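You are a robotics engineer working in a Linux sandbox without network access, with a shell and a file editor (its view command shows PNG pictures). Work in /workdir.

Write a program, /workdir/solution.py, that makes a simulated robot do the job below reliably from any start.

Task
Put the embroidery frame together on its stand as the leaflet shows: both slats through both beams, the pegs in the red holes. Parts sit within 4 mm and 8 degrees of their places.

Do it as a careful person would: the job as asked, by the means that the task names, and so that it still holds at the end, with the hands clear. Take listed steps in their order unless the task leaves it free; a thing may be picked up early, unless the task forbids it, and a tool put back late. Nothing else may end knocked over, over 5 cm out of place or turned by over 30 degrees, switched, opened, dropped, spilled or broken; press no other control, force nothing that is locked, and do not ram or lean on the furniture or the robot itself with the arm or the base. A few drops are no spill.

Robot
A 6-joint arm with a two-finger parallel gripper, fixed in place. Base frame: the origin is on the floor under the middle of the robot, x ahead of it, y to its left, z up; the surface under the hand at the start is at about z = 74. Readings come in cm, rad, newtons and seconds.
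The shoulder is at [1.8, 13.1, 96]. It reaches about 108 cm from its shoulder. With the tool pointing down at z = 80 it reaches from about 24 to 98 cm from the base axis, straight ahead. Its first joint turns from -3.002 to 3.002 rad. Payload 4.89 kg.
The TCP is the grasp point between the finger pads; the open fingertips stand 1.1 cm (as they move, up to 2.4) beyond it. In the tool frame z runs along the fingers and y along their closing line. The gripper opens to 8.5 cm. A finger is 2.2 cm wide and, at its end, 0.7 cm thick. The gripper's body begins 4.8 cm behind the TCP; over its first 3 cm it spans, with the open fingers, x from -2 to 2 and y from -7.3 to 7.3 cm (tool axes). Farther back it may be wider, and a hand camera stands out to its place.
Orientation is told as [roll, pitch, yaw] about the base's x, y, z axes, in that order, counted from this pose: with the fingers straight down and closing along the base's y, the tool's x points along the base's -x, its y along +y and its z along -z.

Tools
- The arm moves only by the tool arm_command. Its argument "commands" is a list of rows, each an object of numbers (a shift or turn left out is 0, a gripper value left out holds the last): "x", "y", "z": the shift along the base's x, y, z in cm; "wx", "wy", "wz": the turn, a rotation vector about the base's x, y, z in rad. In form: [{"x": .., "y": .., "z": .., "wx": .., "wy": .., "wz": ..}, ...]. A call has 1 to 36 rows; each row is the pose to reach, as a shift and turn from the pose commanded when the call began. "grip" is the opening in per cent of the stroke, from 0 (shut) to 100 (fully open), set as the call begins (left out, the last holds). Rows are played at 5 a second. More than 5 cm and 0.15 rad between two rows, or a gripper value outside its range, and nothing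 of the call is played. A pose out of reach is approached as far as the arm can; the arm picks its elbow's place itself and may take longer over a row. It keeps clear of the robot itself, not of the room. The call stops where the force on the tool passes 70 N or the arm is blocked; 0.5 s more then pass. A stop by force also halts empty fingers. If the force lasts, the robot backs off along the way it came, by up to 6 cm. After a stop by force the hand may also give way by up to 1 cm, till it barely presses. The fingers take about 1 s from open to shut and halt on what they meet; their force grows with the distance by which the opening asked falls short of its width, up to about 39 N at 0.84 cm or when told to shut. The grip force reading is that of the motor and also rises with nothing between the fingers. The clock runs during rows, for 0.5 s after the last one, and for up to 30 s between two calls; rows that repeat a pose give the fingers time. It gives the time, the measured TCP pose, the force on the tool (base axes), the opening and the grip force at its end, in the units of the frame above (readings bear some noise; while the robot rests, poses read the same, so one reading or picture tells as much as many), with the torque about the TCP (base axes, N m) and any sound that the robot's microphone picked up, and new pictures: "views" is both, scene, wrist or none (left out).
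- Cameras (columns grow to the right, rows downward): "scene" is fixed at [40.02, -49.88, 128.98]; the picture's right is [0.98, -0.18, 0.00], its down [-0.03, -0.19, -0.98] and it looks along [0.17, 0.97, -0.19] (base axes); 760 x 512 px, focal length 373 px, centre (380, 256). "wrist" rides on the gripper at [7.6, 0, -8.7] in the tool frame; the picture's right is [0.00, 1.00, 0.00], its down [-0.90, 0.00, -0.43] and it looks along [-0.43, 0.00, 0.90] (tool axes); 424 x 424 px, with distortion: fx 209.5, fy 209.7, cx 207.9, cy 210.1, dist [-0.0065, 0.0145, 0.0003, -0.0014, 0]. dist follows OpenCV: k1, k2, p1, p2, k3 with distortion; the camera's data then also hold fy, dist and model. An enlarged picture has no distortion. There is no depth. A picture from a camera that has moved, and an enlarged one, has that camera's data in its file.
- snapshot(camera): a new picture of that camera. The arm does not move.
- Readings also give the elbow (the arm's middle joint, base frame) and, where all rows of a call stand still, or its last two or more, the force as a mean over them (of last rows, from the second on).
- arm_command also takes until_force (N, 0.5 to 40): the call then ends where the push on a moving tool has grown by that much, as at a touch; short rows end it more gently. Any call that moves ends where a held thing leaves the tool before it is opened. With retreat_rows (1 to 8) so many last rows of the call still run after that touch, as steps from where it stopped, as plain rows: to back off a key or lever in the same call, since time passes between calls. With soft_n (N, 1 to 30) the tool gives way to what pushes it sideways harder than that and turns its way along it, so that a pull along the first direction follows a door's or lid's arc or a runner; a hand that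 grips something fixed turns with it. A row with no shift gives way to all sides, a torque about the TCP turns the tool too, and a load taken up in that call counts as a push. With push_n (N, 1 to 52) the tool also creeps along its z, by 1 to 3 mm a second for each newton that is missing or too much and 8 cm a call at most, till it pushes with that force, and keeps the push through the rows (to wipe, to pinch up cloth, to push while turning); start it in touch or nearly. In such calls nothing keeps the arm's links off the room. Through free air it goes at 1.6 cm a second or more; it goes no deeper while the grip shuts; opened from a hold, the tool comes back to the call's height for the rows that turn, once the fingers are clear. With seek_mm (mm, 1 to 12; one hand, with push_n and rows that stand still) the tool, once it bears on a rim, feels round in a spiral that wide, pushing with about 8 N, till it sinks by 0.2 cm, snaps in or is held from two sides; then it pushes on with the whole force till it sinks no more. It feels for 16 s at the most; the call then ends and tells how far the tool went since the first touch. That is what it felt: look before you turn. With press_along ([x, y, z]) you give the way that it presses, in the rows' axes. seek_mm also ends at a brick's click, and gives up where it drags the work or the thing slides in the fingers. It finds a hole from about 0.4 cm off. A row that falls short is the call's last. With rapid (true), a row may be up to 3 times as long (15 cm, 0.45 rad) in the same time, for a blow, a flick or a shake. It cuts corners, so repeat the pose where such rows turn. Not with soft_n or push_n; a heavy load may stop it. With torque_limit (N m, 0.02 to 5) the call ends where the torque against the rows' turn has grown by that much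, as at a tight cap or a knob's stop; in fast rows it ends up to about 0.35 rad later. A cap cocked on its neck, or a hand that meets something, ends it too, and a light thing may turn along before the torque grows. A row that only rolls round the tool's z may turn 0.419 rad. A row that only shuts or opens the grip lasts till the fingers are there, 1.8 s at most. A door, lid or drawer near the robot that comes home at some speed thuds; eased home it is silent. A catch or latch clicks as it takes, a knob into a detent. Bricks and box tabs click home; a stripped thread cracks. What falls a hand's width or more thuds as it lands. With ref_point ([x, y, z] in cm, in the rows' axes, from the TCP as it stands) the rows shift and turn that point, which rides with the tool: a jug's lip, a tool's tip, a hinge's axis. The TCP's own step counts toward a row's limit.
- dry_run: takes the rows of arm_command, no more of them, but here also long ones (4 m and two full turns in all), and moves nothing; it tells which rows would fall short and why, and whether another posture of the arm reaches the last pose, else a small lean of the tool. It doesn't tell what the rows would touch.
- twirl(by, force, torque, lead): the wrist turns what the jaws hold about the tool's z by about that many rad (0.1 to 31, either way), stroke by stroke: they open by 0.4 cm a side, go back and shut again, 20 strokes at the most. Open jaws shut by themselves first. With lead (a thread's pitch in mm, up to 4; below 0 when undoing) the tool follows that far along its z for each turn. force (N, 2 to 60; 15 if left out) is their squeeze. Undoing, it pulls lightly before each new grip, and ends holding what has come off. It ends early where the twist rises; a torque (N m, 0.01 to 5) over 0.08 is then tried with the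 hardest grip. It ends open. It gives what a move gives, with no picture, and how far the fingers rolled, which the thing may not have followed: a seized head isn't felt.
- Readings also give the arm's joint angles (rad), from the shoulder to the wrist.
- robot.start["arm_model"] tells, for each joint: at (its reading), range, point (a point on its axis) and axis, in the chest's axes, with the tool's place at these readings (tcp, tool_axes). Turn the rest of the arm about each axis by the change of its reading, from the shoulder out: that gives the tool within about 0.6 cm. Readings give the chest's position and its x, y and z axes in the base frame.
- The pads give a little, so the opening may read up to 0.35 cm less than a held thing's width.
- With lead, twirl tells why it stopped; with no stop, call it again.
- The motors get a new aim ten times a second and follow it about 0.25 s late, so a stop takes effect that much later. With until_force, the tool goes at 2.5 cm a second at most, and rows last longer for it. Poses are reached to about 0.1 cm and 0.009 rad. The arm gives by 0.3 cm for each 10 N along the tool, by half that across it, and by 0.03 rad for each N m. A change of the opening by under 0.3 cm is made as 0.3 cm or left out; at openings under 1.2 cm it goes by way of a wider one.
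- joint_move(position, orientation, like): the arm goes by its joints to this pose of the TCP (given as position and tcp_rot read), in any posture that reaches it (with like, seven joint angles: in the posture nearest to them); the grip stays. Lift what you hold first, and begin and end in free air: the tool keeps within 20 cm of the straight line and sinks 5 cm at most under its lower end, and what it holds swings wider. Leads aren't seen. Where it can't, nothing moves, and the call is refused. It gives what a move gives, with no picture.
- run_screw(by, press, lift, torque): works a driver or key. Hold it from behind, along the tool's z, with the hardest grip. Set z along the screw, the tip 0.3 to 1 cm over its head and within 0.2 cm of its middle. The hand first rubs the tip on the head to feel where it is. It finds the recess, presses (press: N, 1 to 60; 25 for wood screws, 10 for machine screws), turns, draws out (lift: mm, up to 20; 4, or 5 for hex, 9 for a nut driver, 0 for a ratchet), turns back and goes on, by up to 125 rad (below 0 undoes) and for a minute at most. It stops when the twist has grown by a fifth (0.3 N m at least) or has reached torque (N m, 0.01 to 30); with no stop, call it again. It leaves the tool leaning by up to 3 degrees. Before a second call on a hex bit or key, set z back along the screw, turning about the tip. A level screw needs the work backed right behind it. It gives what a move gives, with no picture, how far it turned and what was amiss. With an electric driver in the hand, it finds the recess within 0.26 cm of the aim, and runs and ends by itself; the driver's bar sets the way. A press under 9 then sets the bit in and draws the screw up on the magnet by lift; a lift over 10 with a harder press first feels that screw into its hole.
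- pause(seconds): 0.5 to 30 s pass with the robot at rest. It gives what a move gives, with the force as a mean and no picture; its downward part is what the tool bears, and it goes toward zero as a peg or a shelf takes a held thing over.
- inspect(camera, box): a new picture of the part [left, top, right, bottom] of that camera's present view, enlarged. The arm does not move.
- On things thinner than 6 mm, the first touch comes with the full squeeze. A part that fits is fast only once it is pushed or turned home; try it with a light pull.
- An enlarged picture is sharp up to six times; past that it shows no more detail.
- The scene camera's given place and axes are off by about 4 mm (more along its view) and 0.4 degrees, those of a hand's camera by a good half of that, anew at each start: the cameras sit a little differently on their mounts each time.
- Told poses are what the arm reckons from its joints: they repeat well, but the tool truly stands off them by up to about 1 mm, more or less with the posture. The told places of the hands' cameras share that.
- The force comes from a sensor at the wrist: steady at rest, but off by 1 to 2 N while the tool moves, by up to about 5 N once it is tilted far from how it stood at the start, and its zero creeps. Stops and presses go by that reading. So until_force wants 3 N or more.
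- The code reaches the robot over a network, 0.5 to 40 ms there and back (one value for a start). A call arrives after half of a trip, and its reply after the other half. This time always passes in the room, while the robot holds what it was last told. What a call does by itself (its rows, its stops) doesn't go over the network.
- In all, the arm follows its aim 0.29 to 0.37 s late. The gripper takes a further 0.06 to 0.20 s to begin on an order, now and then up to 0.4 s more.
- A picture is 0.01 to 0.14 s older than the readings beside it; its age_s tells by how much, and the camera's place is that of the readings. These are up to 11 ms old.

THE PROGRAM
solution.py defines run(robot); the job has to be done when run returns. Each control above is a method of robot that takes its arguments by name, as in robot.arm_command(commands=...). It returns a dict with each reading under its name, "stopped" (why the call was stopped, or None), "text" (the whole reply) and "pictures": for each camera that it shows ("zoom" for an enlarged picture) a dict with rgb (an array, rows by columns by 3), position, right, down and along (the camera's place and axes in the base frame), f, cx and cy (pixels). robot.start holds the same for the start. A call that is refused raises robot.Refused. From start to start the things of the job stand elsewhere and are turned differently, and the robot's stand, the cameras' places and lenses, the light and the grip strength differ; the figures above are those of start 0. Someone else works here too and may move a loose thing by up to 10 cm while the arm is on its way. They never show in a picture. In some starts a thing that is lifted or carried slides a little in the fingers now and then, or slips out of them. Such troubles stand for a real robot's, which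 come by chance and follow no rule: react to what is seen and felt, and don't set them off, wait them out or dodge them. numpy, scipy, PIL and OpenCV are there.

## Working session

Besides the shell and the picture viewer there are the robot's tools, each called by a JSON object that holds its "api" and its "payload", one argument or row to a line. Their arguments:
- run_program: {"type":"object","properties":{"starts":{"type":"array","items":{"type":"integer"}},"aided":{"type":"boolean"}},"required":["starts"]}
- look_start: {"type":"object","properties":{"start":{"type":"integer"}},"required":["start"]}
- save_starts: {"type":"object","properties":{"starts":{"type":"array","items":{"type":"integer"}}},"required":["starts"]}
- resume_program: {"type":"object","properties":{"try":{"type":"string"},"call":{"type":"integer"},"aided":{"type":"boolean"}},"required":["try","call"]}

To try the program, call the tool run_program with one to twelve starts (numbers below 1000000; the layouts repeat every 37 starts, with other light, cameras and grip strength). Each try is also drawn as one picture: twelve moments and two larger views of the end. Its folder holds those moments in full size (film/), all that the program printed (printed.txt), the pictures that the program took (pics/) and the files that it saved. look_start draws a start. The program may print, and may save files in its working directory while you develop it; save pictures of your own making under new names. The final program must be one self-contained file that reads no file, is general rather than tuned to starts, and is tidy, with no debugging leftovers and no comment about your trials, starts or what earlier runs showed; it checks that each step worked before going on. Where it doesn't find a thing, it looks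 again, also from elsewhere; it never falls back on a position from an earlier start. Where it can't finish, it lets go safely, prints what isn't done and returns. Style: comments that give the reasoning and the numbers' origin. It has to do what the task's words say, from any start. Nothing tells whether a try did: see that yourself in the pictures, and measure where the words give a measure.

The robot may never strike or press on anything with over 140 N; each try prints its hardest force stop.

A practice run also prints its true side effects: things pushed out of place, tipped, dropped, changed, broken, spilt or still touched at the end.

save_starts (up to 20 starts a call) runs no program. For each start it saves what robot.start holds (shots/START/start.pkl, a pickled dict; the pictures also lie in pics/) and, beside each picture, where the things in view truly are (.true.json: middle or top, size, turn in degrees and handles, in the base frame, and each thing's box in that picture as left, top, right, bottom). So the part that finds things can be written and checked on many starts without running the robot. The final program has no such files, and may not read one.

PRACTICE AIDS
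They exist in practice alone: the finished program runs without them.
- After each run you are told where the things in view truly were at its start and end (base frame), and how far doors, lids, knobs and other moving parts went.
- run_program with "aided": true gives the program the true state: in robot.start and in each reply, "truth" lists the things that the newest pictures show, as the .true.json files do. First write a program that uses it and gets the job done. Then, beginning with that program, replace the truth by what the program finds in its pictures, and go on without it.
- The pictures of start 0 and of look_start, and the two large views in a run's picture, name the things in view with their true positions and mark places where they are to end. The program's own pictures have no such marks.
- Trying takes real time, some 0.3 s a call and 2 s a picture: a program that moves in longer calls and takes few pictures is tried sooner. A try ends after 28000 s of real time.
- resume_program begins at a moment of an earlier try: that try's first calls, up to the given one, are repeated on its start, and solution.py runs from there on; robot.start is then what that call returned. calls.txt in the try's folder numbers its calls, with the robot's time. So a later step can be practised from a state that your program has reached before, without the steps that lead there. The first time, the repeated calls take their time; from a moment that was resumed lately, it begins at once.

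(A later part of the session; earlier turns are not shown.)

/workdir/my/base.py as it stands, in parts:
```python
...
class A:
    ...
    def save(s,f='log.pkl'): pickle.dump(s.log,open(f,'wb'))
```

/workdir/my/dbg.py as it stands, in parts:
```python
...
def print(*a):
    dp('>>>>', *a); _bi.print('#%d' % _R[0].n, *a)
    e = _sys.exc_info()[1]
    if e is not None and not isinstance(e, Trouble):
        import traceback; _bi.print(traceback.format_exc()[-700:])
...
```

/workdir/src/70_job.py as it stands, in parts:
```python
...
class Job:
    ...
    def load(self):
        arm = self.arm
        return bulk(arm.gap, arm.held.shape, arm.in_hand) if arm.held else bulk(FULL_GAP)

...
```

View /workdir/my/s.png

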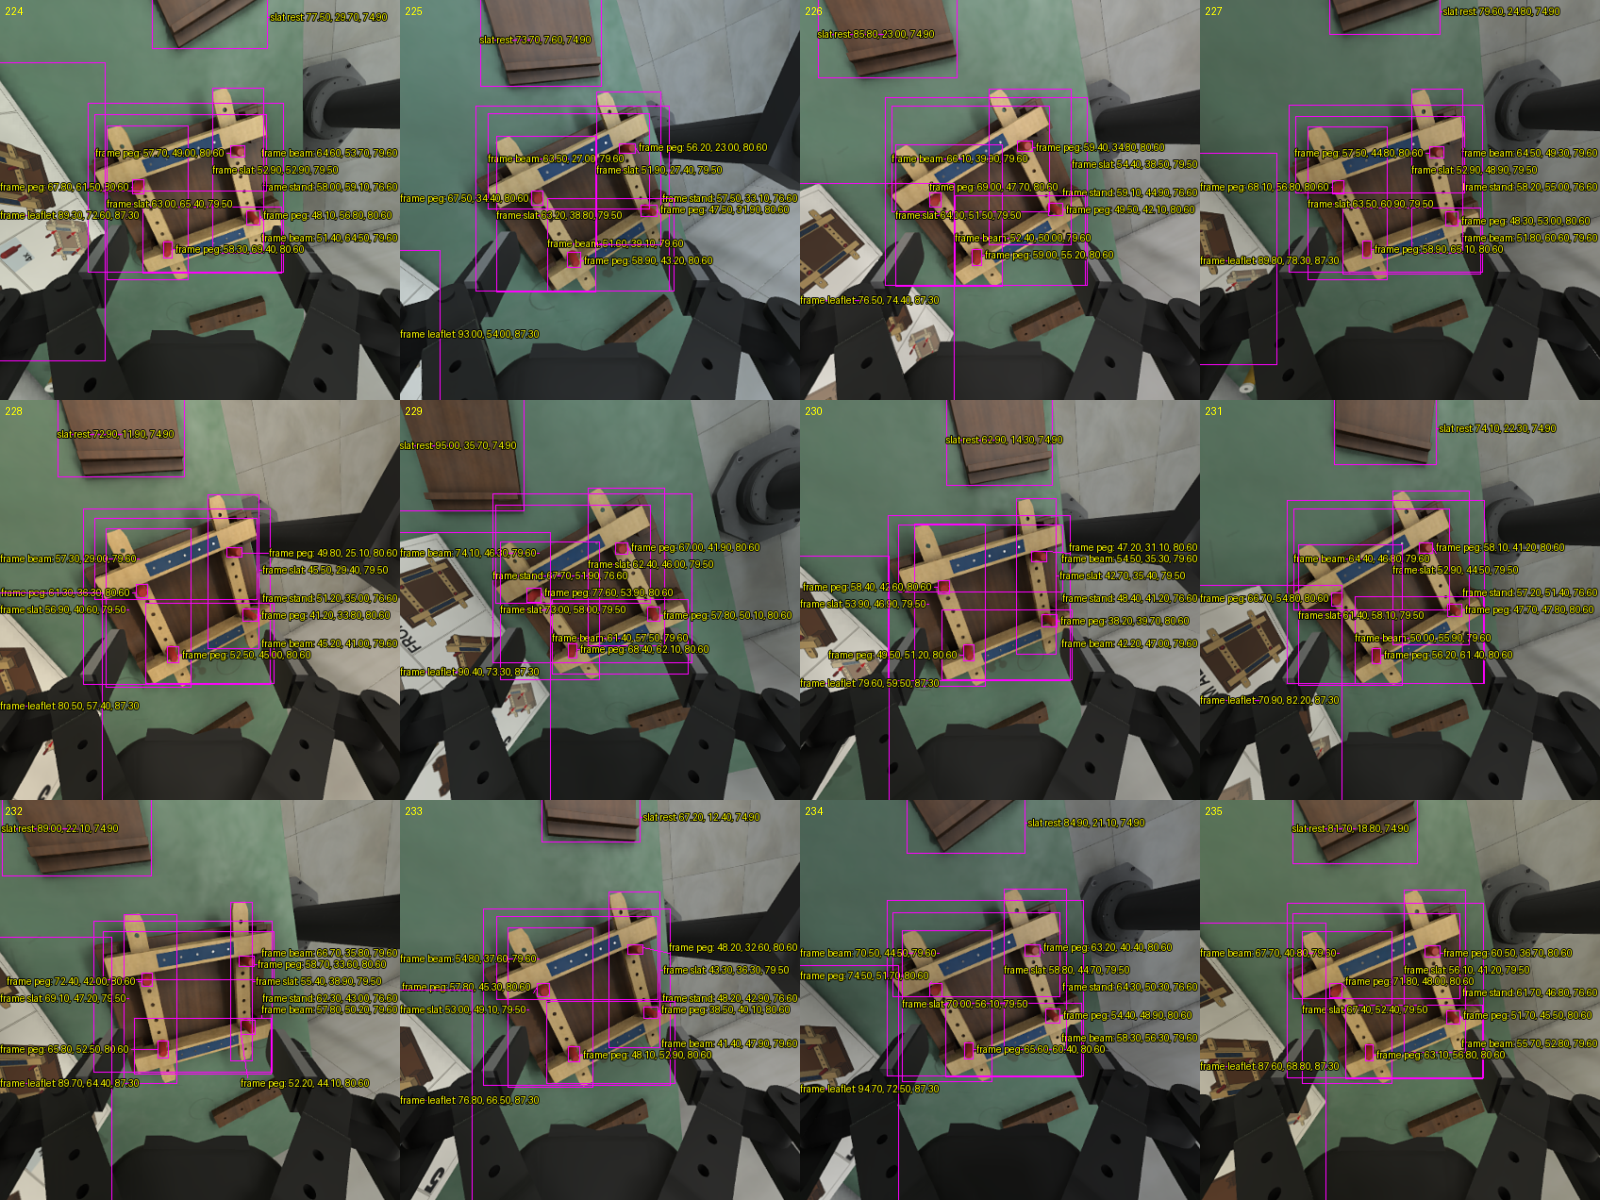

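{"api": "run_program", "payload": {
  "starts": [236,237,238,239,240,241,242,243,244,245,246,247],
  "aided": false
}}

```text
start 236: the program ran to its end; ended at 580 s after 231 calls; force stops 0; side effects: none; picture: runs/044_start236/film.png
truly, at the start (base frame, cm): frame stand middle [59.8, 36.2, 76.6], turned -47.0 degrees; frame beam middle [45.1, 47.1, 75.6], turned 127.0 degrees; frame beam middle [42.1, 64.2, 75.6], turned 134.0 degrees; frame slat middle [74.4, 6.5, 76.3], turned -48.0 degrees; frame slat middle [80.3, 11.8, 76.3], turned -48.0 degrees; frame peg middle [20.9, 55.6, 74.7], turned -146.0 degrees; frame peg middle [42.3, 82.9, 74.7], turned -174.0 degrees; frame peg middle [56.0, 63.7, 74.7], turned 150.0 degrees; frame peg middle [28.5, 54.1, 74.7], turned -114.0 degrees; slat rest middle [77.4, 9.1, 74.9], turned -48.0 degrees
truly, at the end (base frame, cm): frame stand middle [59.8, 36.2, 76.6], turned -47.0 degrees; frame beam middle [65.7, 30.1, 79.6], turned -47.0 degrees; frame beam middle [54.1, 42.5, 79.6], turned -47.0 degrees; frame slat middle [54.0, 30.9, 79.5], turned 133.0 degrees; frame slat middle [65.7, 41.8, 79.5], turned -47.0 degrees; frame peg middle [49.8, 35.4, 80.6], turned -138.0 degrees; frame peg middle [69.9, 37.3, 80.6], turned 74.0 degrees; frame peg middle [61.5, 46.3, 80.6], turned -100.0 degrees; frame peg middle [58.3, 26.4, 80.6], turned 29.0 degrees; frame leaflet middle [92.1, 52.5, 87.3], turned -60.0 degrees; slat rest middle [77.4, 9.1, 74.9], turned -48.0 degrees
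The frame is put together.

start 237: the program ran to its end; ended at 549 s after 229 calls; force stops 0; side effects: none; picture: runs/044_start237/film.png
truly, at the start (base frame, cm): frame stand middle [48.6, 48.1, 76.6], turned -53.0 degrees; frame beam middle [34.2, 59.1, 75.6], turned -50.0 degrees; frame beam middle [29.9, 71.2, 75.6], turned 132.0 degrees; frame slat middle [76.1, 26.8, 76.3], turned -25.0 degrees; frame slat middle [79.5, 34.0, 76.3], turned -25.0 degrees; frame peg middle [13.1, 70.7, 74.7], turned -166.0 degrees; frame peg middle [56.8, 74.4, 74.7], turned 23.0 degrees; frame peg middle [24.0, 92.1, 74.7], turned -84.0 degrees; frame peg middle [18.6, 75.8, 74.7], turned 49.0 degrees; peg block middle [27.6, 78.0, 75.0], turned -45.0 degrees
truly, at the end (base frame, cm): frame stand middle [48.6, 48.1, 76.6], turned -53.0 degrees; frame beam middle [53.7, 41.4, 79.6], turned -53.0 degrees; frame beam middle [43.4, 54.8, 79.6], turned -53.0 degrees; frame slat middle [54.9, 53.0, 79.5], turned 128.0 degrees; frame slat middle [42.2, 43.2, 79.5], turned 128.0 degrees; frame peg middle [51.1, 57.9, 80.6], turned -130.0 degrees; frame peg middle [58.7, 48.1, 80.6], turned 37.0 degrees; frame peg middle [46.0, 38.3, 80.6], turned 41.0 degrees; frame peg middle [38.4, 48.0, 80.6], turned -18.0 degrees; slat rest middle [77.8, 30.4, 74.9], turned -25.0 degrees; frame leaflet middle [78.4, 72.8, 87.3], turned -45.0 degrees
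The frame is put together.

start 238: the program ran to its end; ended at 592 s after 259 calls; force stops 0; side effects: none; picture: runs/044_start238/film.png
truly, at the start (base frame, cm): frame stand middle [63.2, 48.0, 76.6], turned -45.0 degrees; frame beam middle [53.3, 68.0, 75.6], turned -48.0 degrees; frame beam middle [49.0, 75.4, 75.6], turned -34.0 degrees; frame slat middle [89.7, 28.0, 76.3], turned -46.0 degrees; frame slat middle [95.5, 33.5, 76.3], turned -46.0 degrees; frame peg middle [44.2, 50.7, 74.7], turned 151.0 degrees; frame peg middle [39.2, 85.2, 74.7], turned -56.0 degrees; frame peg middle [30.7, 84.9, 74.7], turned 38.0 degrees; frame peg middle [25.4, 73.5, 74.7], turned 103.0 degrees
truly, at the end (base frame, cm): frame stand middle [63.2, 48.0, 76.6], turned -45.0 degrees; frame beam middle [57.1, 53.9, 79.6], turned -45.0 degrees; frame beam middle [69.3, 42.1, 79.6], turned 135.0 degrees; frame slat middle [57.6, 42.3, 79.5], turned 136.0 degrees; frame slat middle [68.9, 53.7, 79.5], turned -44.0 degrees; frame peg middle [53.2, 46.6, 80.6], turned 21.0 degrees; frame peg middle [73.3, 49.4, 80.6], turned 47.0 degrees; frame peg middle [62.1, 38.0, 80.6], turned 44.0 degrees; frame peg middle [64.4, 58.0, 80.6], turned -149.0 degrees; slat rest middle [92.6, 30.8, 74.9], turned -46.0 degrees; frame leaflet middle [86.6, 81.1, 87.3], turned -53.0 degrees
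Looking again, for the beam is not where it was.
Looking again, for the peg slipped out of the fingers.
The frame is put together.

start 239: the program ran to its end; ended at 637 s after 264 calls; force stops 0; side effects: none; picture: runs/044_start239/film.png
truly, at the start (base frame, cm): frame stand middle [53.7, 37.5, 76.6], turned -44.0 degrees; frame beam middle [37.8, 48.6, 75.6], turned -30.0 degrees; frame beam middle [67.5, 52.2, 75.6], turned -139.0 degrees; frame slat middle [86.9, 20.2, 76.3], turned -37.0 degrees; frame slat middle [91.8, 26.6, 76.3], turned -37.0 degrees; frame peg middle [39.9, 68.7, 74.7], turned -32.0 degrees; frame peg middle [21.3, 53.7, 74.7], turned -145.0 degrees; frame peg middle [44.1, 66.5, 74.7], turned 131.0 degrees; frame peg middle [34.0, 58.3, 74.7], turned -152.0 degrees
truly, at the end (base frame, cm): frame stand middle [53.7, 37.5, 76.6], turned -44.0 degrees; frame beam middle [59.8, 31.6, 79.6], turned -45.0 degrees; frame beam middle [47.7, 43.4, 79.6], turned 136.0 degrees; frame slat middle [48.1, 31.7, 79.5], turned 136.0 degrees; frame slat middle [59.3, 43.2, 79.5], turned -44.0 degrees; frame peg middle [55.0, 47.6, 80.6], turned 43.0 degrees; frame peg middle [52.6, 27.4, 80.6], turned 47.0 degrees; frame peg middle [63.7, 38.9, 80.6], turned 29.0 degrees; frame peg middle [43.7, 36.0, 80.6], turned -148.0 degrees; frame leaflet middle [78.1, 67.5, 87.3], turned -44.0 degrees; slat rest middle [89.4, 23.4, 74.9], turned -37.0 degrees
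Looking again, for the fingers met something above the beam.
The frame is put together.

start 240: the program ran to its end; ended at 599 s after 256 calls; force stops 0; side effects: none; picture: runs/044_start240/film.png
truly, at the start (base frame, cm): frame stand middle [56.2, 47.5, 76.6], turned -43.0 degrees; frame beam middle [44.8, 64.0, 75.6], turned -44.0 degrees; frame beam middle [32.3, 66.2, 75.6], turned -43.0 degrees; frame slat middle [76.7, 20.1, 76.3], turned -23.0 degrees; frame slat middle [79.8, 27.4, 76.3], turned -23.0 degrees; frame peg middle [16.7, 62.0, 74.7], turned 65.0 degrees; frame peg middle [14.1, 76.8, 74.7], turned 65.0 degrees; frame peg middle [48.2, 77.0, 74.7], turned 13.0 degrees; frame peg middle [29.8, 90.9, 74.7], turned 120.0 degrees; peg block middle [28.0, 73.3, 75.0], turned -45.0 degrees
truly, at the end (base frame, cm): frame stand middle [56.2, 47.5, 76.6], turned -43.0 degrees; frame beam middle [62.5, 41.8, 79.6], turned 136.0 degrees; frame beam middle [50.1, 53.3, 79.6], turned -43.0 degrees; frame slat middle [50.7, 41.7, 79.5], turned 137.0 degrees; frame slat middle [61.7, 53.4, 79.5], turned -43.0 degrees; frame peg middle [55.3, 37.5, 80.6], turned 49.0 degrees; frame peg middle [46.2, 46.0, 80.6], turned -132.0 degrees; frame peg middle [66.2, 49.1, 80.6], turned 19.0 degrees; frame peg middle [57.2, 57.6, 80.6], turned -122.0 degrees; frame leaflet middle [72.0, 73.7, 87.3], turned -46.0 degrees; slat rest middle [78.3, 23.8, 74.9], turned -23.0 degrees
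Looking again, for the peg slipped out of the fingers.
The frame is put together.

start 241: the program ran to its end; ended at 709 s after 299 calls; force stops 0; side effects: none; picture: runs/044_start241/film.png
truly, at the start (base frame, cm): frame stand middle [60.5, 50.3, 76.6], turned -46.0 degrees; frame beam middle [45.0, 63.2, 75.6], turned -55.0 degrees; frame beam middle [36.1, 64.8, 75.6], turned -45.0 degrees; frame slat middle [74.0, 16.6, 76.3], turned -39.0 degrees; frame slat middle [79.1, 22.8, 76.3], turned -39.0 degrees; frame peg middle [19.8, 80.9, 74.7], turned 98.0 degrees; frame peg middle [14.8, 73.2, 74.7], turned 120.0 degrees; frame peg middle [45.5, 80.4, 74.7], turned -164.0 degrees; frame peg middle [20.8, 57.2, 74.7], turned -137.0 degrees; peg block middle [28.0, 73.3, 75.0], turned -45.0 degrees
truly, at the end (base frame, cm): frame stand middle [60.5, 50.3, 76.6], turned -46.0 degrees; frame beam middle [54.6, 56.4, 79.6], turned -46.0 degrees; frame beam middle [66.4, 44.2, 79.6], turned 134.0 degrees; frame slat middle [54.7, 44.8, 79.5], turned 134.0 degrees; frame slat middle [66.2, 55.8, 79.5], turned -46.0 degrees; frame peg middle [50.4, 49.2, 80.6], turned -165.0 degrees; frame peg middle [70.5, 51.4, 80.6], turned 41.0 degrees; frame peg middle [61.9, 60.3, 80.6], turned 34.0 degrees; frame peg middle [58.9, 40.3, 80.6], turned 33.0 degrees; frame leaflet middle [84.2, 70.8, 87.3], turned -45.0 degrees; slat rest middle [76.5, 19.7, 74.9], turned -39.0 degrees
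Looking again, for the peg slipped out of the fingers.
Looking again, for the peg is not where it was.
The frame is put together.

start 242: the program ran to its end; ended at 687 s after 268 calls; force stops 0; side effects: none; picture: runs/044_start242/film.png
truly, at the start (base frame, cm): frame stand middle [53.3, 54.1, 76.6], turned 134.0 degrees; frame beam middle [35.3, 65.7, 75.6], turned 131.0 degrees; frame beam middle [32.0, 73.5, 75.6], turned -44.0 degrees; frame slat middle [72.6, 25.6, 76.3], turned -44.0 degrees; frame slat middle [78.2, 31.4, 76.3], turned -44.0 degrees; frame peg middle [42.8, 86.3, 74.7], turned -128.0 degrees; frame peg middle [18.8, 70.9, 74.7], turned -26.0 degrees; frame peg middle [52.6, 77.4, 74.7], turned -128.0 degrees; frame peg middle [39.1, 89.1, 74.7], turned -22.0 degrees; slat rest middle [75.4, 28.5, 74.9], turned -44.0 degrees
truly, at the end (base frame, cm): frame stand middle [53.2, 54.1, 76.6], turned 134.0 degrees; frame beam middle [59.0, 47.9, 79.6], turned -46.0 degrees; frame beam middle [47.2, 60.2, 79.6], turned 134.0 degrees; frame slat middle [47.4, 48.5, 79.5], turned -46.0 degrees; frame slat middle [59.0, 59.6, 79.5], turned 134.0 degrees; frame peg middle [54.7, 64.1, 80.6], turned -100.0 degrees; frame peg middle [43.1, 53.0, 80.6], turned -163.0 degrees; frame peg middle [51.6, 44.0, 80.6], turned 17.0 degrees; frame peg middle [63.2, 55.1, 80.6], turned 123.0 degrees; frame leaflet middle [72.6, 83.5, 87.3], turned -62.0 degrees; slat rest middle [75.4, 28.5, 74.9], turned -44.0 degrees
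The frame is put together.

start 243: the program ran to its end; ended at 563 s after 227 calls; force stops 0; side effects: none; picture: runs/044_start243/film.png
truly, at the start (base frame, cm): frame stand middle [48.6, 49.4, 76.6], turned -39.0 degrees; frame beam middle [30.9, 60.9, 75.6], turned -51.0 degrees; frame beam middle [30.4, 69.4, 75.6], turned -45.0 degrees; frame slat middle [71.0, 24.2, 76.3], turned -65.0 degrees; frame slat middle [78.3, 27.5, 76.3], turned -65.0 degrees; frame peg middle [16.5, 81.0, 74.7], turned -121.0 degrees; frame peg middle [33.3, 79.8, 74.7], turned -42.0 degrees; frame peg middle [29.2, 85.7, 76.7], turned 104.0 degrees; frame peg middle [28.6, 73.1, 74.7], turned -43.0 degrees; peg block middle [24.4, 76.8, 75.0], turned -45.0 degrees
truly, at the end (base frame, cm): frame stand middle [48.6, 49.4, 76.6], turned -39.0 degrees; frame beam middle [55.2, 44.0, 79.6], turned -40.0 degrees; frame beam middle [42.0, 54.7, 79.6], turned 140.0 degrees; frame slat middle [43.6, 43.1, 79.5], turned 141.0 degrees; frame slat middle [53.6, 55.5, 79.5], turned -39.0 degrees; frame peg middle [38.8, 46.9, 80.6], turned -156.0 degrees; frame peg middle [58.4, 51.6, 80.6], turned 58.0 degrees; frame peg middle [48.8, 59.4, 80.6], turned 171.0 degrees; frame peg middle [48.4, 39.2, 80.6], turned 52.0 degrees; frame leaflet middle [73.8, 67.7, 87.3], turned -52.0 degrees; slat rest middle [74.6, 25.9, 74.9], turned -65.0 degrees
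The frame is put together.

start 244: the program ran to its end; ended at 638 s after 256 calls; force stops 0; side effects: none; picture: runs/044_start244/film.png
truly, at the start (base frame, cm): frame stand middle [50.6, 48.1, 76.6], turned -44.0 degrees; frame beam middle [16.1, 85.9, 75.6], turned 147.0 degrees; frame beam middle [28.9, 63.0, 75.6], turned 122.0 degrees; frame slat middle [70.3, 27.7, 76.3], turned -53.0 degrees; frame slat middle [76.7, 32.5, 76.3], turned -53.0 degrees; frame peg middle [39.1, 76.8, 74.7], turned 4.0 degrees; frame peg middle [16.7, 65.0, 74.7], turned 80.0 degrees; frame peg middle [45.3, 70.4, 74.7], turned -52.0 degrees; frame peg middle [42.4, 64.1, 74.7], turned -160.0 degrees
truly, at the end (base frame, cm): frame stand middle [50.6, 48.1, 76.6], turned -44.0 degrees; frame beam middle [44.4, 53.9, 79.6], turned -44.0 degrees; frame beam middle [56.7, 42.2, 79.6], turned 136.0 degrees; frame slat middle [56.1, 53.9, 79.5], turned -43.0 degrees; frame slat middle [45.0, 42.3, 79.5], turned 137.0 degrees; frame peg middle [60.5, 49.6, 80.6], turned 91.0 degrees; frame peg middle [49.5, 38.0, 80.6], turned 46.0 degrees; frame peg middle [40.5, 46.5, 80.6], turned -147.0 degrees; frame peg middle [51.5, 58.1, 80.6], turned 82.0 degrees; frame leaflet middle [68.7, 72.0, 87.3], turned -35.0 degrees; slat rest middle [73.5, 30.1, 74.9], turned -53.0 degrees
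Looking again, for the peg is not where it was.
The frame is put together.

start 245: the program ran to its end; ended at 676 s after 265 calls; force stops 0; side effects: none; picture: runs/044_start245/film.png
truly, at the start (base frame, cm): frame stand middle [53.6, 47.3, 76.6], turned -46.0 degrees; frame beam middle [33.9, 92.1, 75.6], turned -48.0 degrees; frame beam middle [18.4, 63.9, 75.6], turned 45.0 degrees; frame slat middle [74.1, 17.5, 76.3], turned -31.0 degrees; frame slat middle [78.2, 24.4, 76.3], turned -31.0 degrees; frame peg middle [63.9, 65.8, 74.7], turned -10.0 degrees; frame peg middle [38.0, 69.9, 74.7], turned -168.0 degrees; frame peg middle [48.7, 70.4, 74.7], turned 1.0 degrees; frame peg middle [37.5, 60.7, 74.7], turned -140.0 degrees; peg block middle [31.5, 76.8, 75.0], turned -45.0 degrees
truly, at the end (base frame, cm): frame stand middle [53.6, 47.3, 76.6], turned -46.0 degrees; frame beam middle [47.6, 53.3, 79.6], turned 134.0 degrees; frame beam middle [59.5, 41.3, 79.6], turned -46.0 degrees; frame slat middle [59.4, 52.9, 79.5], turned -45.0 degrees; frame slat middle [47.9, 41.7, 79.5], turned 135.0 degrees; frame peg middle [43.5, 46.1, 80.6], turned -87.0 degrees; frame peg middle [55.0, 57.3, 80.6], turned -125.0 degrees; frame peg middle [63.7, 48.5, 80.6], turned 11.0 degrees; frame peg middle [52.2, 37.3, 80.6], turned 44.0 degrees; frame leaflet middle [84.5, 72.6, 87.3], turned -41.0 degrees; slat rest middle [76.2, 20.9, 74.9], turned -31.0 degrees
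The frame is put together.

start 246: the program ran to its end; ended at 634 s after 249 calls; force stops 0; side effects: none; picture: runs/044_start246/film.png
truly, at the start (base frame, cm): frame stand middle [55.8, 52.7, 76.6], turned -45.0 degrees; frame beam middle [47.9, 69.8, 75.6], turned -39.0 degrees; frame beam middle [40.0, 70.9, 75.6], turned -45.0 degrees; frame slat middle [77.9, 26.4, 76.3], turned -39.0 degrees; frame slat middle [83.0, 32.6, 76.3], turned -39.0 degrees; frame peg middle [42.6, 84.8, 74.7], turned -120.0 degrees; frame peg middle [37.0, 56.9, 74.7], turned 63.0 degrees; frame peg middle [24.4, 62.9, 74.7], turned -128.0 degrees; frame peg middle [37.3, 75.1, 74.7], turned 129.0 degrees; peg block middle [31.5, 76.8, 75.0], turned -45.0 degrees
truly, at the end (base frame, cm): frame stand middle [55.8, 52.7, 76.6], turned -45.0 degrees; frame beam middle [49.7, 58.7, 79.6], turned -45.0 degrees; frame beam middle [61.7, 46.7, 79.6], turned 135.0 degrees; frame slat middle [50.0, 47.0, 79.5], turned 135.0 degrees; frame slat middle [61.4, 58.3, 79.5], turned 135.0 degrees; frame peg middle [65.8, 53.8, 80.6], turned 70.0 degrees; frame peg middle [45.7, 51.4, 80.6], turned -108.0 degrees; frame peg middle [54.5, 42.6, 80.6], turned 45.0 degrees; frame peg middle [57.1, 62.7, 80.6], turned -127.0 degrees; slat rest middle [80.5, 29.5, 74.9], turned -39.0 degrees; frame leaflet middle [74.2, 81.4, 87.3], turned -45.0 degrees
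The frame is put together.

start 247: the program ran to its end; ended at 695 s after 284 calls; force stops 0; side effects: none; picture: runs/044_start247/film.png
truly, at the start (base frame, cm): frame stand middle [53.1, 46.8, 76.6], turned -46.0 degrees; frame beam middle [40.0, 59.8, 75.6], turned -45.0 degrees; frame beam middle [31.2, 66.9, 75.6], turned -46.0 degrees; frame slat middle [74.0, 20.7, 76.3], turned -61.0 degrees; frame slat middle [81.0, 24.5, 76.3], turned -61.0 degrees; frame peg middle [19.8, 64.8, 74.7], turned 2.0 degrees; frame peg middle [51.7, 70.9, 74.7], turned -113.0 degrees; frame peg middle [35.3, 61.9, 74.7], turned -75.0 degrees; frame peg middle [43.9, 58.3, 74.7], turned 138.0 degrees; peg block middle [28.0, 73.3, 75.0], turned -45.0 degrees
truly, at the end (base frame, cm): frame stand middle [53.1, 46.7, 76.6], turned -46.0 degrees; frame beam middle [47.2, 52.9, 79.6], turned -46.0 degrees; frame beam middle [59.1, 40.6, 79.6], turned -46.0 degrees; frame slat middle [59.0, 52.2, 79.5], turned 134.0 degrees; frame slat middle [47.4, 41.3, 79.5], turned 134.0 degrees; frame peg middle [63.3, 47.8, 80.6], turned 43.0 degrees; frame peg middle [51.7, 36.9, 80.6], turned 29.0 degrees; frame peg middle [43.1, 45.7, 80.6], turned -137.0 degrees; frame peg middle [54.7, 56.7, 80.6], turned -86.0 degrees; frame leaflet middle [84.6, 63.5, 87.3], turned -43.0 degrees; slat rest middle [77.5, 22.6, 74.9], turned -61.0 degrees
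Looking again, for something lies in the slat's way.
The frame is put together.
```

```bash
cd /workdir && cat > my/chk3.py <<'E'
import numpy as np
from PIL import Image, ImageDraw
D={
236:((59.8,36.2,-47),[(65.7,30.1),(54.1,42.5)],[(54.0,30.9),(65.7,41.8)],[(49.8,35.4),(69.9,37.3),(61.5,46.3),(58.3,26.4)]),
237:((48.6,48.1,-53),[(53.7,41.4),(43.4,54.8)],[(54.9,53.0),(42.2,43.2)],[(51.1,57.9),(58.7,48.1),(46.0,38.3),(38.4,48.0)]),
238:((63.2,48.0,-45),[(57.1,53.9),(69.3,42.1)],[(57.6,42.3),(68.9,53.7)],[(53.2,46.6),(73.3,49.4),(62.1,38.0),(64.4,58.0)]),
239:((53.7,37.5,-44),[(59.8,31.6),(47.7,43.4)],[(48.1,31.7),(59.3,43.2)],[(55.0,47.6),(52.6,27.4),(63.7,38.9),(43.7,36.0)]),
240:((56.2,47.5,-43),[(62.5,41.8),(50.1,53.3)],[(50.7,41.7),(61.7,53.4)],[(55.3,37.5),(46.2,46.0),(66.2,49.1),(57.2,57.6)]),
241:((60.5,50.3,-46),[(54.6,56.4),(66.4,44.2)],[(54.7,44.8),(66.2,55.8)],[(50.4,49.2),(70.5,51.4),(61.9,60.3),(58.9,40.3)]),
242:((53.2,54.1,134),[(59.0,47.9),(47.2,60.2)],[(47.4,48.5),(59.0,59.6)],[(54.7,64.1),(43.1,53.0),(51.6,44.0),(63.2,55.1)]),
243:((48.6,49.4,-39),[(55.2,44.0),(42.0,54.7)],[(43.6,43.1),(53.6,55.5)],[(38.8,46.9),(58.4,51.6),(48.8,59.4),(48.4,39.2)]),
244:((50.6,48.1,-44),[(44.4,53.9),(56.7,42.2)],[(56.1,53.9),(45.0,42.3)],[(60.5,49.6),(49.5,38.0),(40.5,46.5),(51.5,58.1)]),
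245:((53.6,47.3,-46),[(47.6,53.3),(59.5,41.3)],[(59.4,52.9),(47.9,41.7)],[(43.5,46.1),(55.0,57.3),(63.7,48.5),(52.2,37.3)]),
246:((55.8,52.7,-45),[(49.7,58.7),(61.7,46.7)],[(50.0,47.0),(61.4,58.3)],[(65.8,53.8),(45.7,51.4),(54.5,42.6),(57.1,62.7)]),
247:((53.1,46.7,-46),[(47.2,52.9),(59.1,40.6)],[(59.0,52.2),(47.4,41.3)],[(63.3,47.8),(51.7,36.9),(43.1,45.7),(54.7,56.7)]),
}
for s,(st,b,sl,p) in D.items():
    a=np.radians(st[2]); R=np.array([[np.cos(a),-np.sin(a)],[np.sin(a),np.cos(a)]])
    loc=lambda q:(np.array(q)-st[:2])@R
    e=[np.linalg.norm(np.abs(loc(q))-w,axis=1).max() for q,w in ((b,(8.5,0)),(sl,(0,8.0)),(p,(6.2,8.0)))]
    print(s,'worst mm beam/slat/peg',np.round(10*np.array(e),1), 'distinct holes',len({tuple(np.sign(x)) for x in loc(p)}))
M=Image.new('RGB',(1600,1200))
for i,s in enumerate(D):
    im=Image.open(f'runs/044_start{s}/film.png').convert('RGB').crop((760,600,1160,1000))
    ImageDraw.Draw(im).text((5,5),str(s),fill=(255,255,0))
    M.paste(im,(400*(i%4),400*(i//4)))
M.save('my/s.png')
E
python my/chk3.py; cmp solution.py runs/044_start247/solution.py && cmp solution.py runs/043_start224/solution.py && echo same; cat runs/04[34]_*/printed.txt | sort | uniq -c; grep -l "Looking again" runs/04[34]_*/printed.txt | wc -l; cat my/pv.py; head -c 1500 runs/044_start247/calls.txt
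```

```text
236 worst mm beam/slat/peg [1.6 1.6 2.3] distinct holes 4
237 worst mm beam/slat/peg [1.2 1.2 2.5] distinct holes 4
238 worst mm beam/slat/peg [1.4 0.7 1.8] distinct holes 4
239 worst mm beam/slat/peg [1.1 0.7 2.1] distinct holes 4
240 worst mm beam/slat/peg [1.3 0.7 1.2] distinct holes 4
241 worst mm beam/slat/peg [0.2 0.8 1.5] distinct holes 4
242 worst mm beam/slat/peg [1.4 0.7 1.7] distinct holes 4
243 worst mm beam/slat/peg [0.5 1.2 1.9] distinct holes 4
244 worst mm beam/slat/peg [1.4 0.7 2.1] distinct holes 4
245 worst mm beam/slat/peg [1.5 0.7 1.1] distinct holes 4
246 worst mm beam/slat/peg [1.1 1.5 1.8] distinct holes 4
247 worst mm beam/slat/peg [1.  1.7 2.2] distinct holes 4
same
      1 Looking again, for something lies in the slat's way.
      2 Looking again, for the beam is not where it was.
      1 Looking again, for the beam slipped out of the fingers.
      2 Looking again, for the fingers met something above the beam.
      5 Looking again, for the peg is not where it was.
      5 Looking again, for the peg slipped out of the fingers.
     24 The frame is put together.
11
import sys,glob
from PIL import Image,ImageDraw
run,cols,w=sys.argv[1],int(sys.argv[2]),int(sys.argv[3]); want=[int(x) for x in sys.argv[4:]]
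fs=sorted(glob.glob(f'/workdir/runs/{run}/pics/*_zoom.png'),key=lambda f:int(f.split('/')[-1].split('_')[0]))
ins=[int(l.split()[0]) for l in open(f'/workdir/runs/{run}/calls.txt') if 'inspect' in l]
m=dict(zip(ins,fs)); S=Image.new('RGB',(w*cols,w*((len(want)+cols-1)//cols)))
for k,n in enumerate(want):
    im=Image.open(m[n]).convert('RGB').resize((w,w)); ImageDraw.Draw(im).text((3,3),str(n),fill='yellow'); S.paste(im,(w*(k%cols),w*(k//cols)))
S.save('/workdir/my/s.png')
1 3.1 s arm_command
2 3.2 s inspect
3 5.2 s arm_command
4 5.2 s inspect
5 8.1 s arm_command
6 8.2 s inspect
7 10.1 s arm_command
8 10.2 s inspect
9 12.1 s arm_command
10 12.1 s inspect
11 14.1 s arm_command
12 14.1 s inspect
13 25.9 s arm_command
14 26.0 s inspect
15 29.9 s arm_command
16 29.9 s inspect
17 34.1 s arm_command
18 34.1 s inspect
19 38.3 s arm_command
20 38.3 s inspect
21 42.3 s arm_command
22 42.3 s inspect
23 55.2 s arm_command
24 55.2 s inspect
25 59.2 s arm_command
26 59.3 s inspect
27 64.3 s arm_command
28 64.3 s inspect
29 70.9 s arm_command
30 71.0 s inspect
31 75.2 s arm_command
32 75.2 s inspect
33 77.0 s arm_command
34 82.3 s arm_command
35 90.5 s arm_command
36 94.8 s arm_command
37 97.1 s arm_command
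38 97.2 s inspect
39 98.7 s arm_command
40 101.5 s arm_command
41 103.3 s arm_command
42 105.6 s arm_command
43 107.7 s arm_command
44 109.7 s arm_command
45 112.2 s arm_command
46 119.3 s arm_command
47 119.4 s inspect
48 123.4 s arm_command
49 123.4 s inspect
50 128.2 s arm_command
51 128.2 s inspect
52 130.9 s arm_command
53 131.0 s inspect
54 135.2 s arm_command
55 135.2 s inspect
56 137.0 s arm_command
57 142.3 s arm_command
58 143.9 s arm_command
59 146.2 s arm_command
60 146.2 s inspect
61 147.8 s arm_command
62 150.6 s arm_command
63 152.5 s arm_command
64 154.8 s arm_command
65 156.9 s arm_command
66 158.4 s arm_command
67 161.0 s arm_command
68 163.3 s arm_command
69 163.4 s inspect
70 167.4 s arm_command
71 167.4 s inspect
72 172.4 s arm_comman
```

View /workdir/my/s.png

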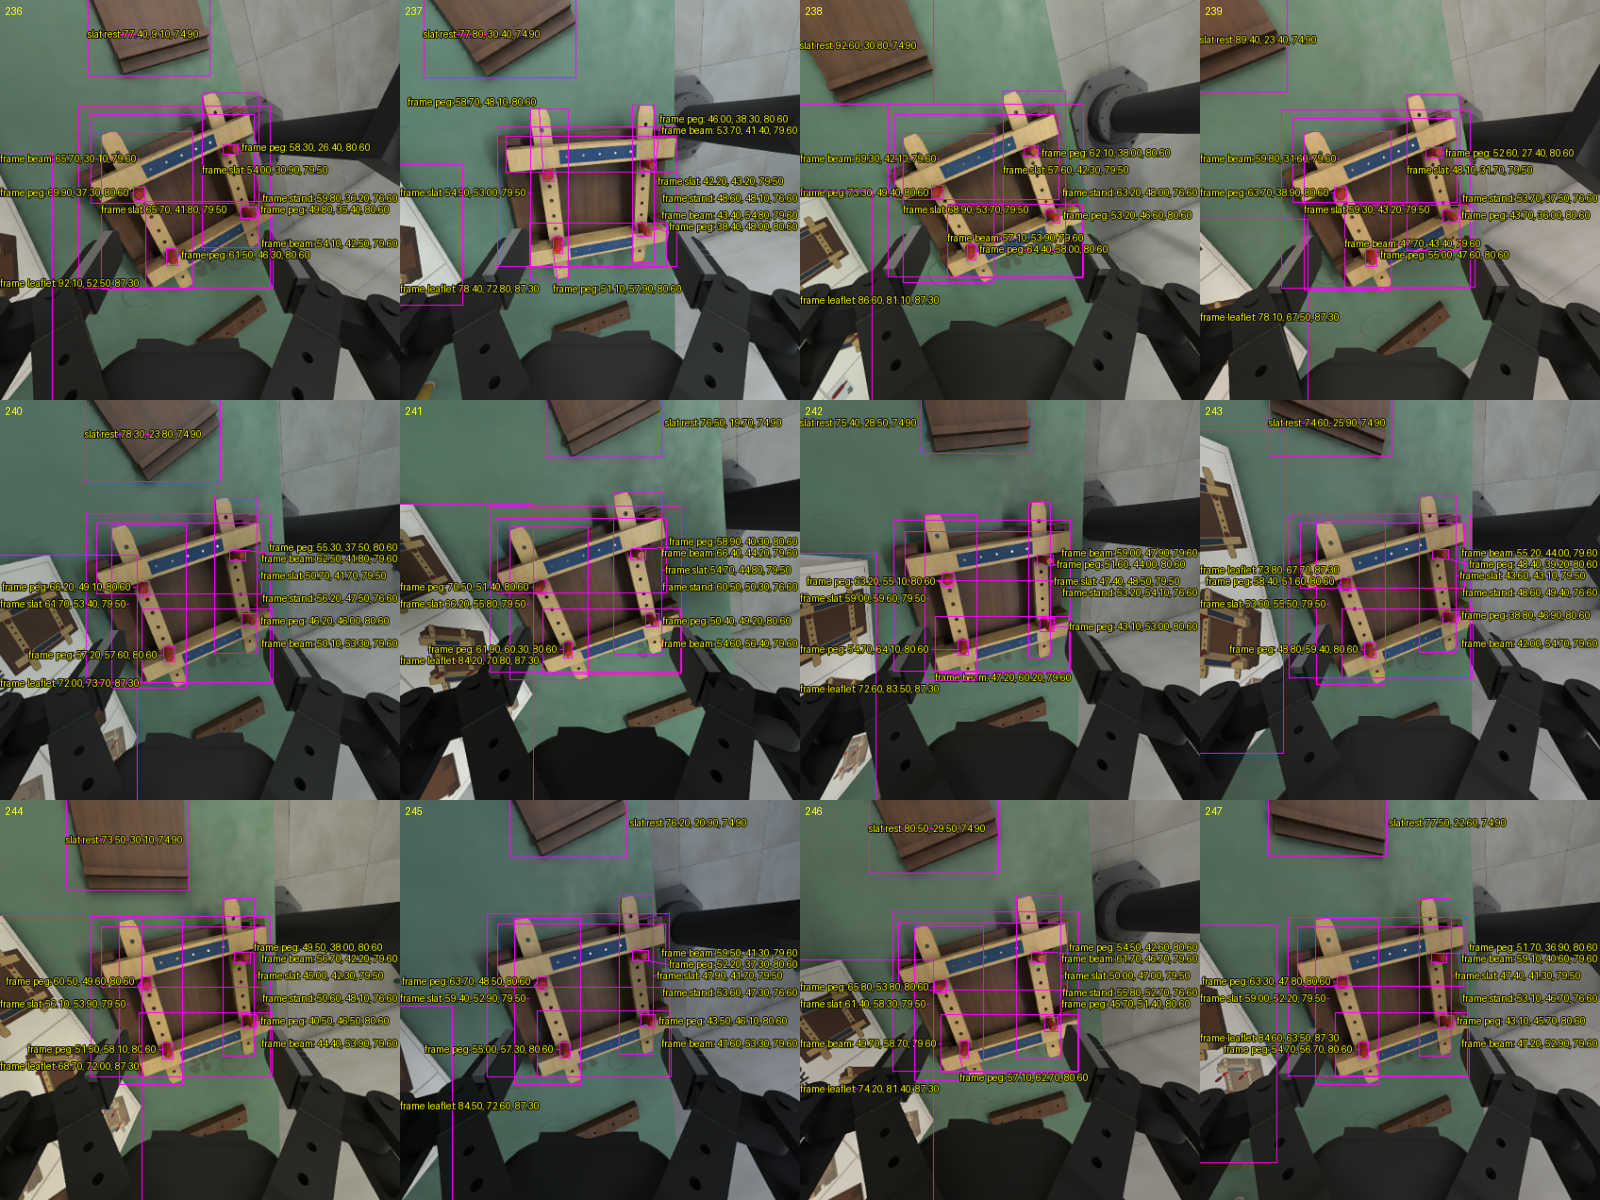

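```bash
cd /workdir && awk '{printf "%s:%s%s ", $1,$2,($4=="inspect"?"*":"")} NR%14==0{print ""}' runs/044_start247/calls.txt | sed -n 5,14p; python - <<'E'
import glob,json,numpy as np
run='044_start247'
fs=sorted(glob.glob(f'/workdir/runs/{run}/pics/*_zoom.png'),key=lambda f:int(f.split('/')[-1].split('_')[0]))
ins=[int(l.split()[0]) for l in open(f'/workdir/runs/{run}/calls.txt') if 'inspect' in l]
for n,f in zip(ins,fs):
    if 68<n<175:
        j=json.load(open(f[:-4]+'.json')); print(n,np.round(j['position'],0),end='; ')
E
```

```text
57:142.3 58:143.9 59:146.2 60:146.2* 61:147.8 62:150.6 63:152.5 64:154.8 65:156.9 66:158.4 67:161.0 68:163.3 69:163.4* 70:167.4 
71:167.4* 72:172.4 73:172.5* 74:177.8 75:177.8* 76:182.1 77:182.1* 78:184.1 79:188.8 80:194.5 81:194.6* 82:196.4 83:197.8 84:201.8 
85:209.8 86:211.9 87:214.7 88:216.2 89:217.4 90:219.3 91:223.6 92:223.7* 93:225.8 94:225.9* 95:229.0 96:229.1* 97:231.2 98:231.3* 
99:233.4 100:233.4* 101:235.6 102:235.6* 103:244.6 104:244.6* 105:248.7 106:248.7* 107:253.9 108:253.9* 109:258.6 110:258.7* 111:262.9 112:262.9* 
113:264.9 114:269.6 115:275.4 116:275.4* 117:279.0 118:279.0* 119:280.4 120:281.5 121:284.6 122:284.6* 123:291.6 124:292.7 125:295.8 126:295.9* 
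127:299.6 128:299.6* 129:300.9 130:302.3 131:305.2 132:309.6 133:309.6* 134:313.6 135:313.7* 136:318.9 137:318.9* 138:322.4 139:322.4* 140:327.2 
141:327.3* 142:329.1 143:334.2 144:339.4 145:344.3 146:347.0 147:348.5 148:353.5 149:359.2 150:359.3* 151:364.6 152:364.6* 153:366.9 154:366.9* 
155:368.9 156:371.4 157:377.8 158:377.8* 159:381.4 160:381.4* 161:382.7 162:383.9 163:387.0 164:387.0* 165:394.0 166:395.1 167:398.0 168:398.0* 
169:400.2 170:400.2* 171:401.5 172:402.7 173:404.6 174:404.7* 175:406.5 176:406.5* 177:408.1 178:409.2 179:412.3 180:412.3* 181:416.1 182:416.1* 
183:417.4 184:418.7 185:421.6 186:425.9 187:426.0* 188:430.1 189:430.1* 190:436.6 191:436.6* 192:442.5 193:442.6* 194:447.4 195:447.4* 196:449.2 
69 [ 53.  47. 114.]; 71 [ 68.  42. 110.]; 73 [ 74.  21. 106.]; 75 [71. 25. 94.]; 77 [71. 25. 86.]; 81 [69. 19. 96.]; 92 [ 21.  58. 121.]; 94 [  1.  59. 120.]; 96 [ 39.  50. 120.]; 98 [ 53.  36. 121.]; 100 [ 62.  19. 120.]; 102 [ 65.  -0. 121.]; 104 [ 53.  47. 114.]; 106 [ 68.  42. 110.]; 108 [ 75.  23. 106.]; 110 [79. 29. 94.]; 112 [78. 29. 86.]; 116 [69. 19. 96.]; 118 [69. 19. 90.]; 122 [67. 21. 90.]; 126 [55. 33. 90.]; 128 [50. 38. 90.]; 133 [ 53.  47. 114.]; 135 [ 68.  42. 110.]; 137 [ 43.  58. 101.]; 139 [41. 58. 97.]; 141 [41. 58. 88.]; 150 [ 53.  47. 111.]; 152 [57. 43. 94.]; 154 [57. 43. 92.]; 158 [38. 74. 96.]; 160 [37. 74. 90.]; 164 [39. 73. 90.]; 168 [51. 61. 90.]; 170 [49. 62. 90.]; 174 [50. 62. 89.]; 
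```

```bash
cd /workdir && python my/pv.py 044_start247 4 400 73 77 81 102 108 116 137 141
```

```text
(no output)
```

View /workdir/my/s.png

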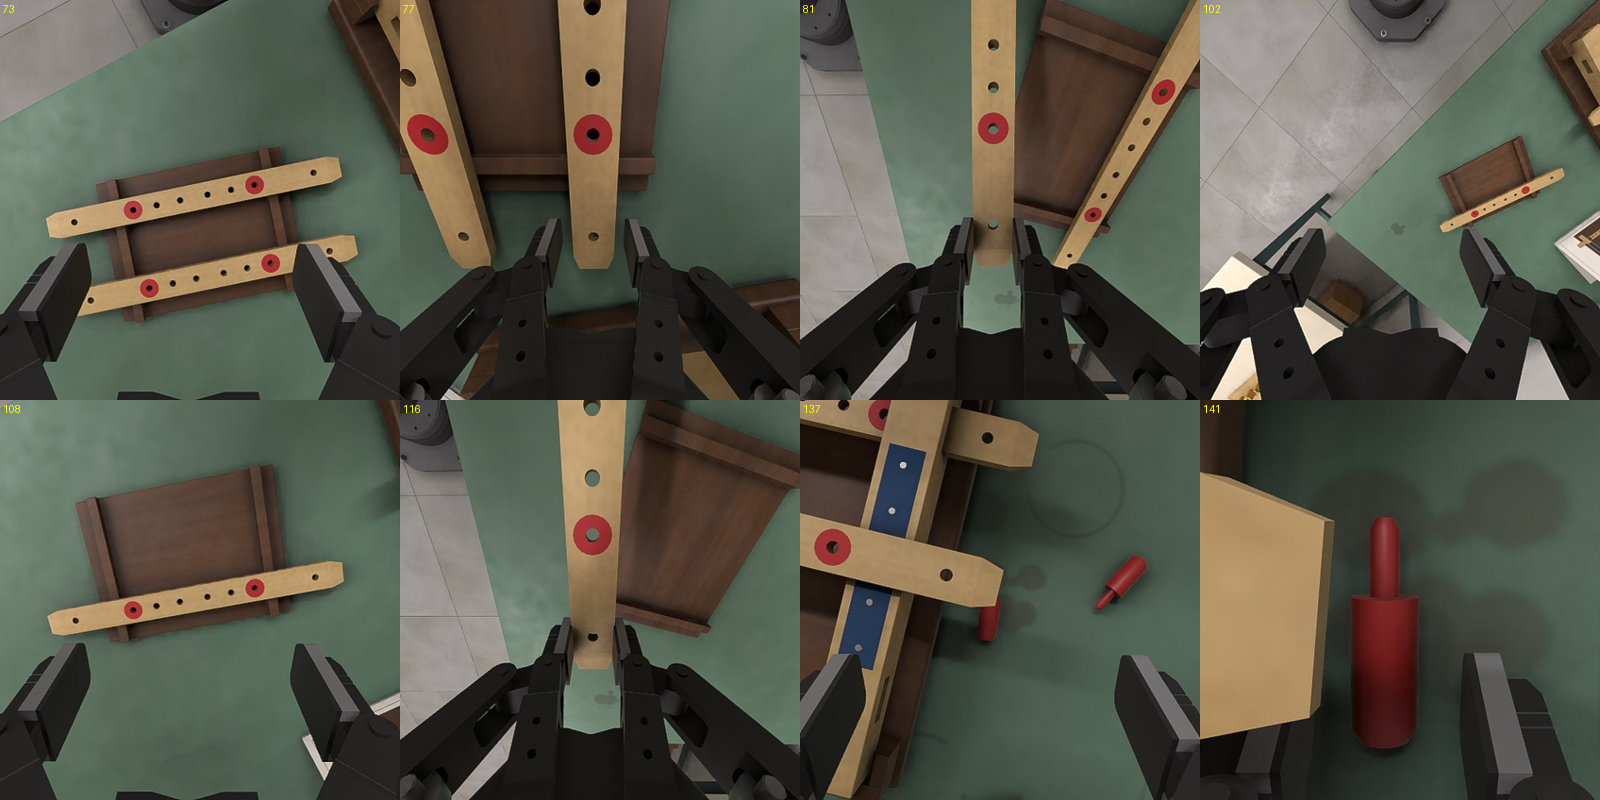

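```bash
cd /workdir && grep -n "def free_spots" -A42 solution.py; python my/pv.py 044_start247 4 400 81 96 98 104 106 135 152 154
```

```text
1329:    def free_spots(self, part):
1330-        """Where a part can be laid by: a slat across the beams, else on bare table in easy reach."""
1331-        # A bar that lies on the wrong side is set on its lower edge, well past its tipping point.
1332-        _, half_width, half_height = part.shape.bounds[1]
1333-        roll = np.arctan2(half_width, half_height) + 0.2 if part.shape in RIGHTED else 0.0
1334-        lying = pose((half_width * np.sin(roll) + half_height * np.cos(roll)) * UP, rot(roll * EX))
1335-        if part.kind is SLAT and all((BEAM, 0, side) in self.fitted for side in (-1, 1)):
1336-            for x, way in itertools.product((0, -3, 3), (-1, 1)):
1337-                yield self.stand.pose @ flat_pose((x, 0, BEAM_TOP), way * np.pi / 2) @ lying
1338-        spots = [on_table(radius, angle) for radius in range(52, 86, 4) for angle in np.arange(-np.pi, np.pi, 0.06)]
1339-        spots.sort(key=lambda spot: np.linalg.norm(spot - part.position))
1340-        # The margin is for the fingers, and for a peg that rolls a little; on a crowded table less has to do.
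1341-        for margin in (5, 3):
1342-            bare = cv2.erode(self.green, np.ones((margin + 2, margin + 2)))
1343-            for spot, turn in itertools.product(spots, (0.6, -0.6, 1.2, -1.2, 1.9, -1.9, 2.6, -2.6)):
1344-                place = flat_pose(spot, bearing(spot - SHOULDER) + turn) @ lying
1345-                line = Thing(part.shape, place).spine()
1346-                cells = np.rint(line[:, :2]).astype(int) + MAP_HALF
1347-                if (bare[cells[:, 0], cells[:, 1]].all() and self.gaps(line, [part]).min() > margin
1348-                        and min(self.stand.gap_to(line).min(), depth_in(self.table, line).min()) > 2 * margin):
1349-                    yield place
1350-
1351-
1352-# ----------------------------------------------------------------------------
1353-# Choosing how to take a part
1354-# ----------------------------------------------------------------------------
1355-
1356-SLAT_START = 25.8       # a slat this far out of its place has its tip just before the first beam
1357-SLAT_REAR = -12.4       # fingers that hold a slat here are still outside the frame when it is home
1358-SNUG = 0.12             # the least room that the fingers are given
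1359-# Costs only rank the choices: a grip from straight above, with room all round, costs 0.
1360-DETOUR = 4.4            # what it costs to lay a part by and take it anew
1361-
1362-
1363-class Hold:
1364-    """A way to hold a part that lies along x, with the tool's pose in the part's axes.
1365-
1366-    The pads sit at along and aside, with their lowest corner at depth. The fingers lean
1367-    forward by pitch and sideways by roll, and come askew by skew (degrees; 90 is end to end).
1368-    """
1369-
1370-    def __init__(self, shape, cost, along, depth, pitch, roll=0, skew=0, aside=0.0):
1371-        self.cost, self.along = cost, along
```

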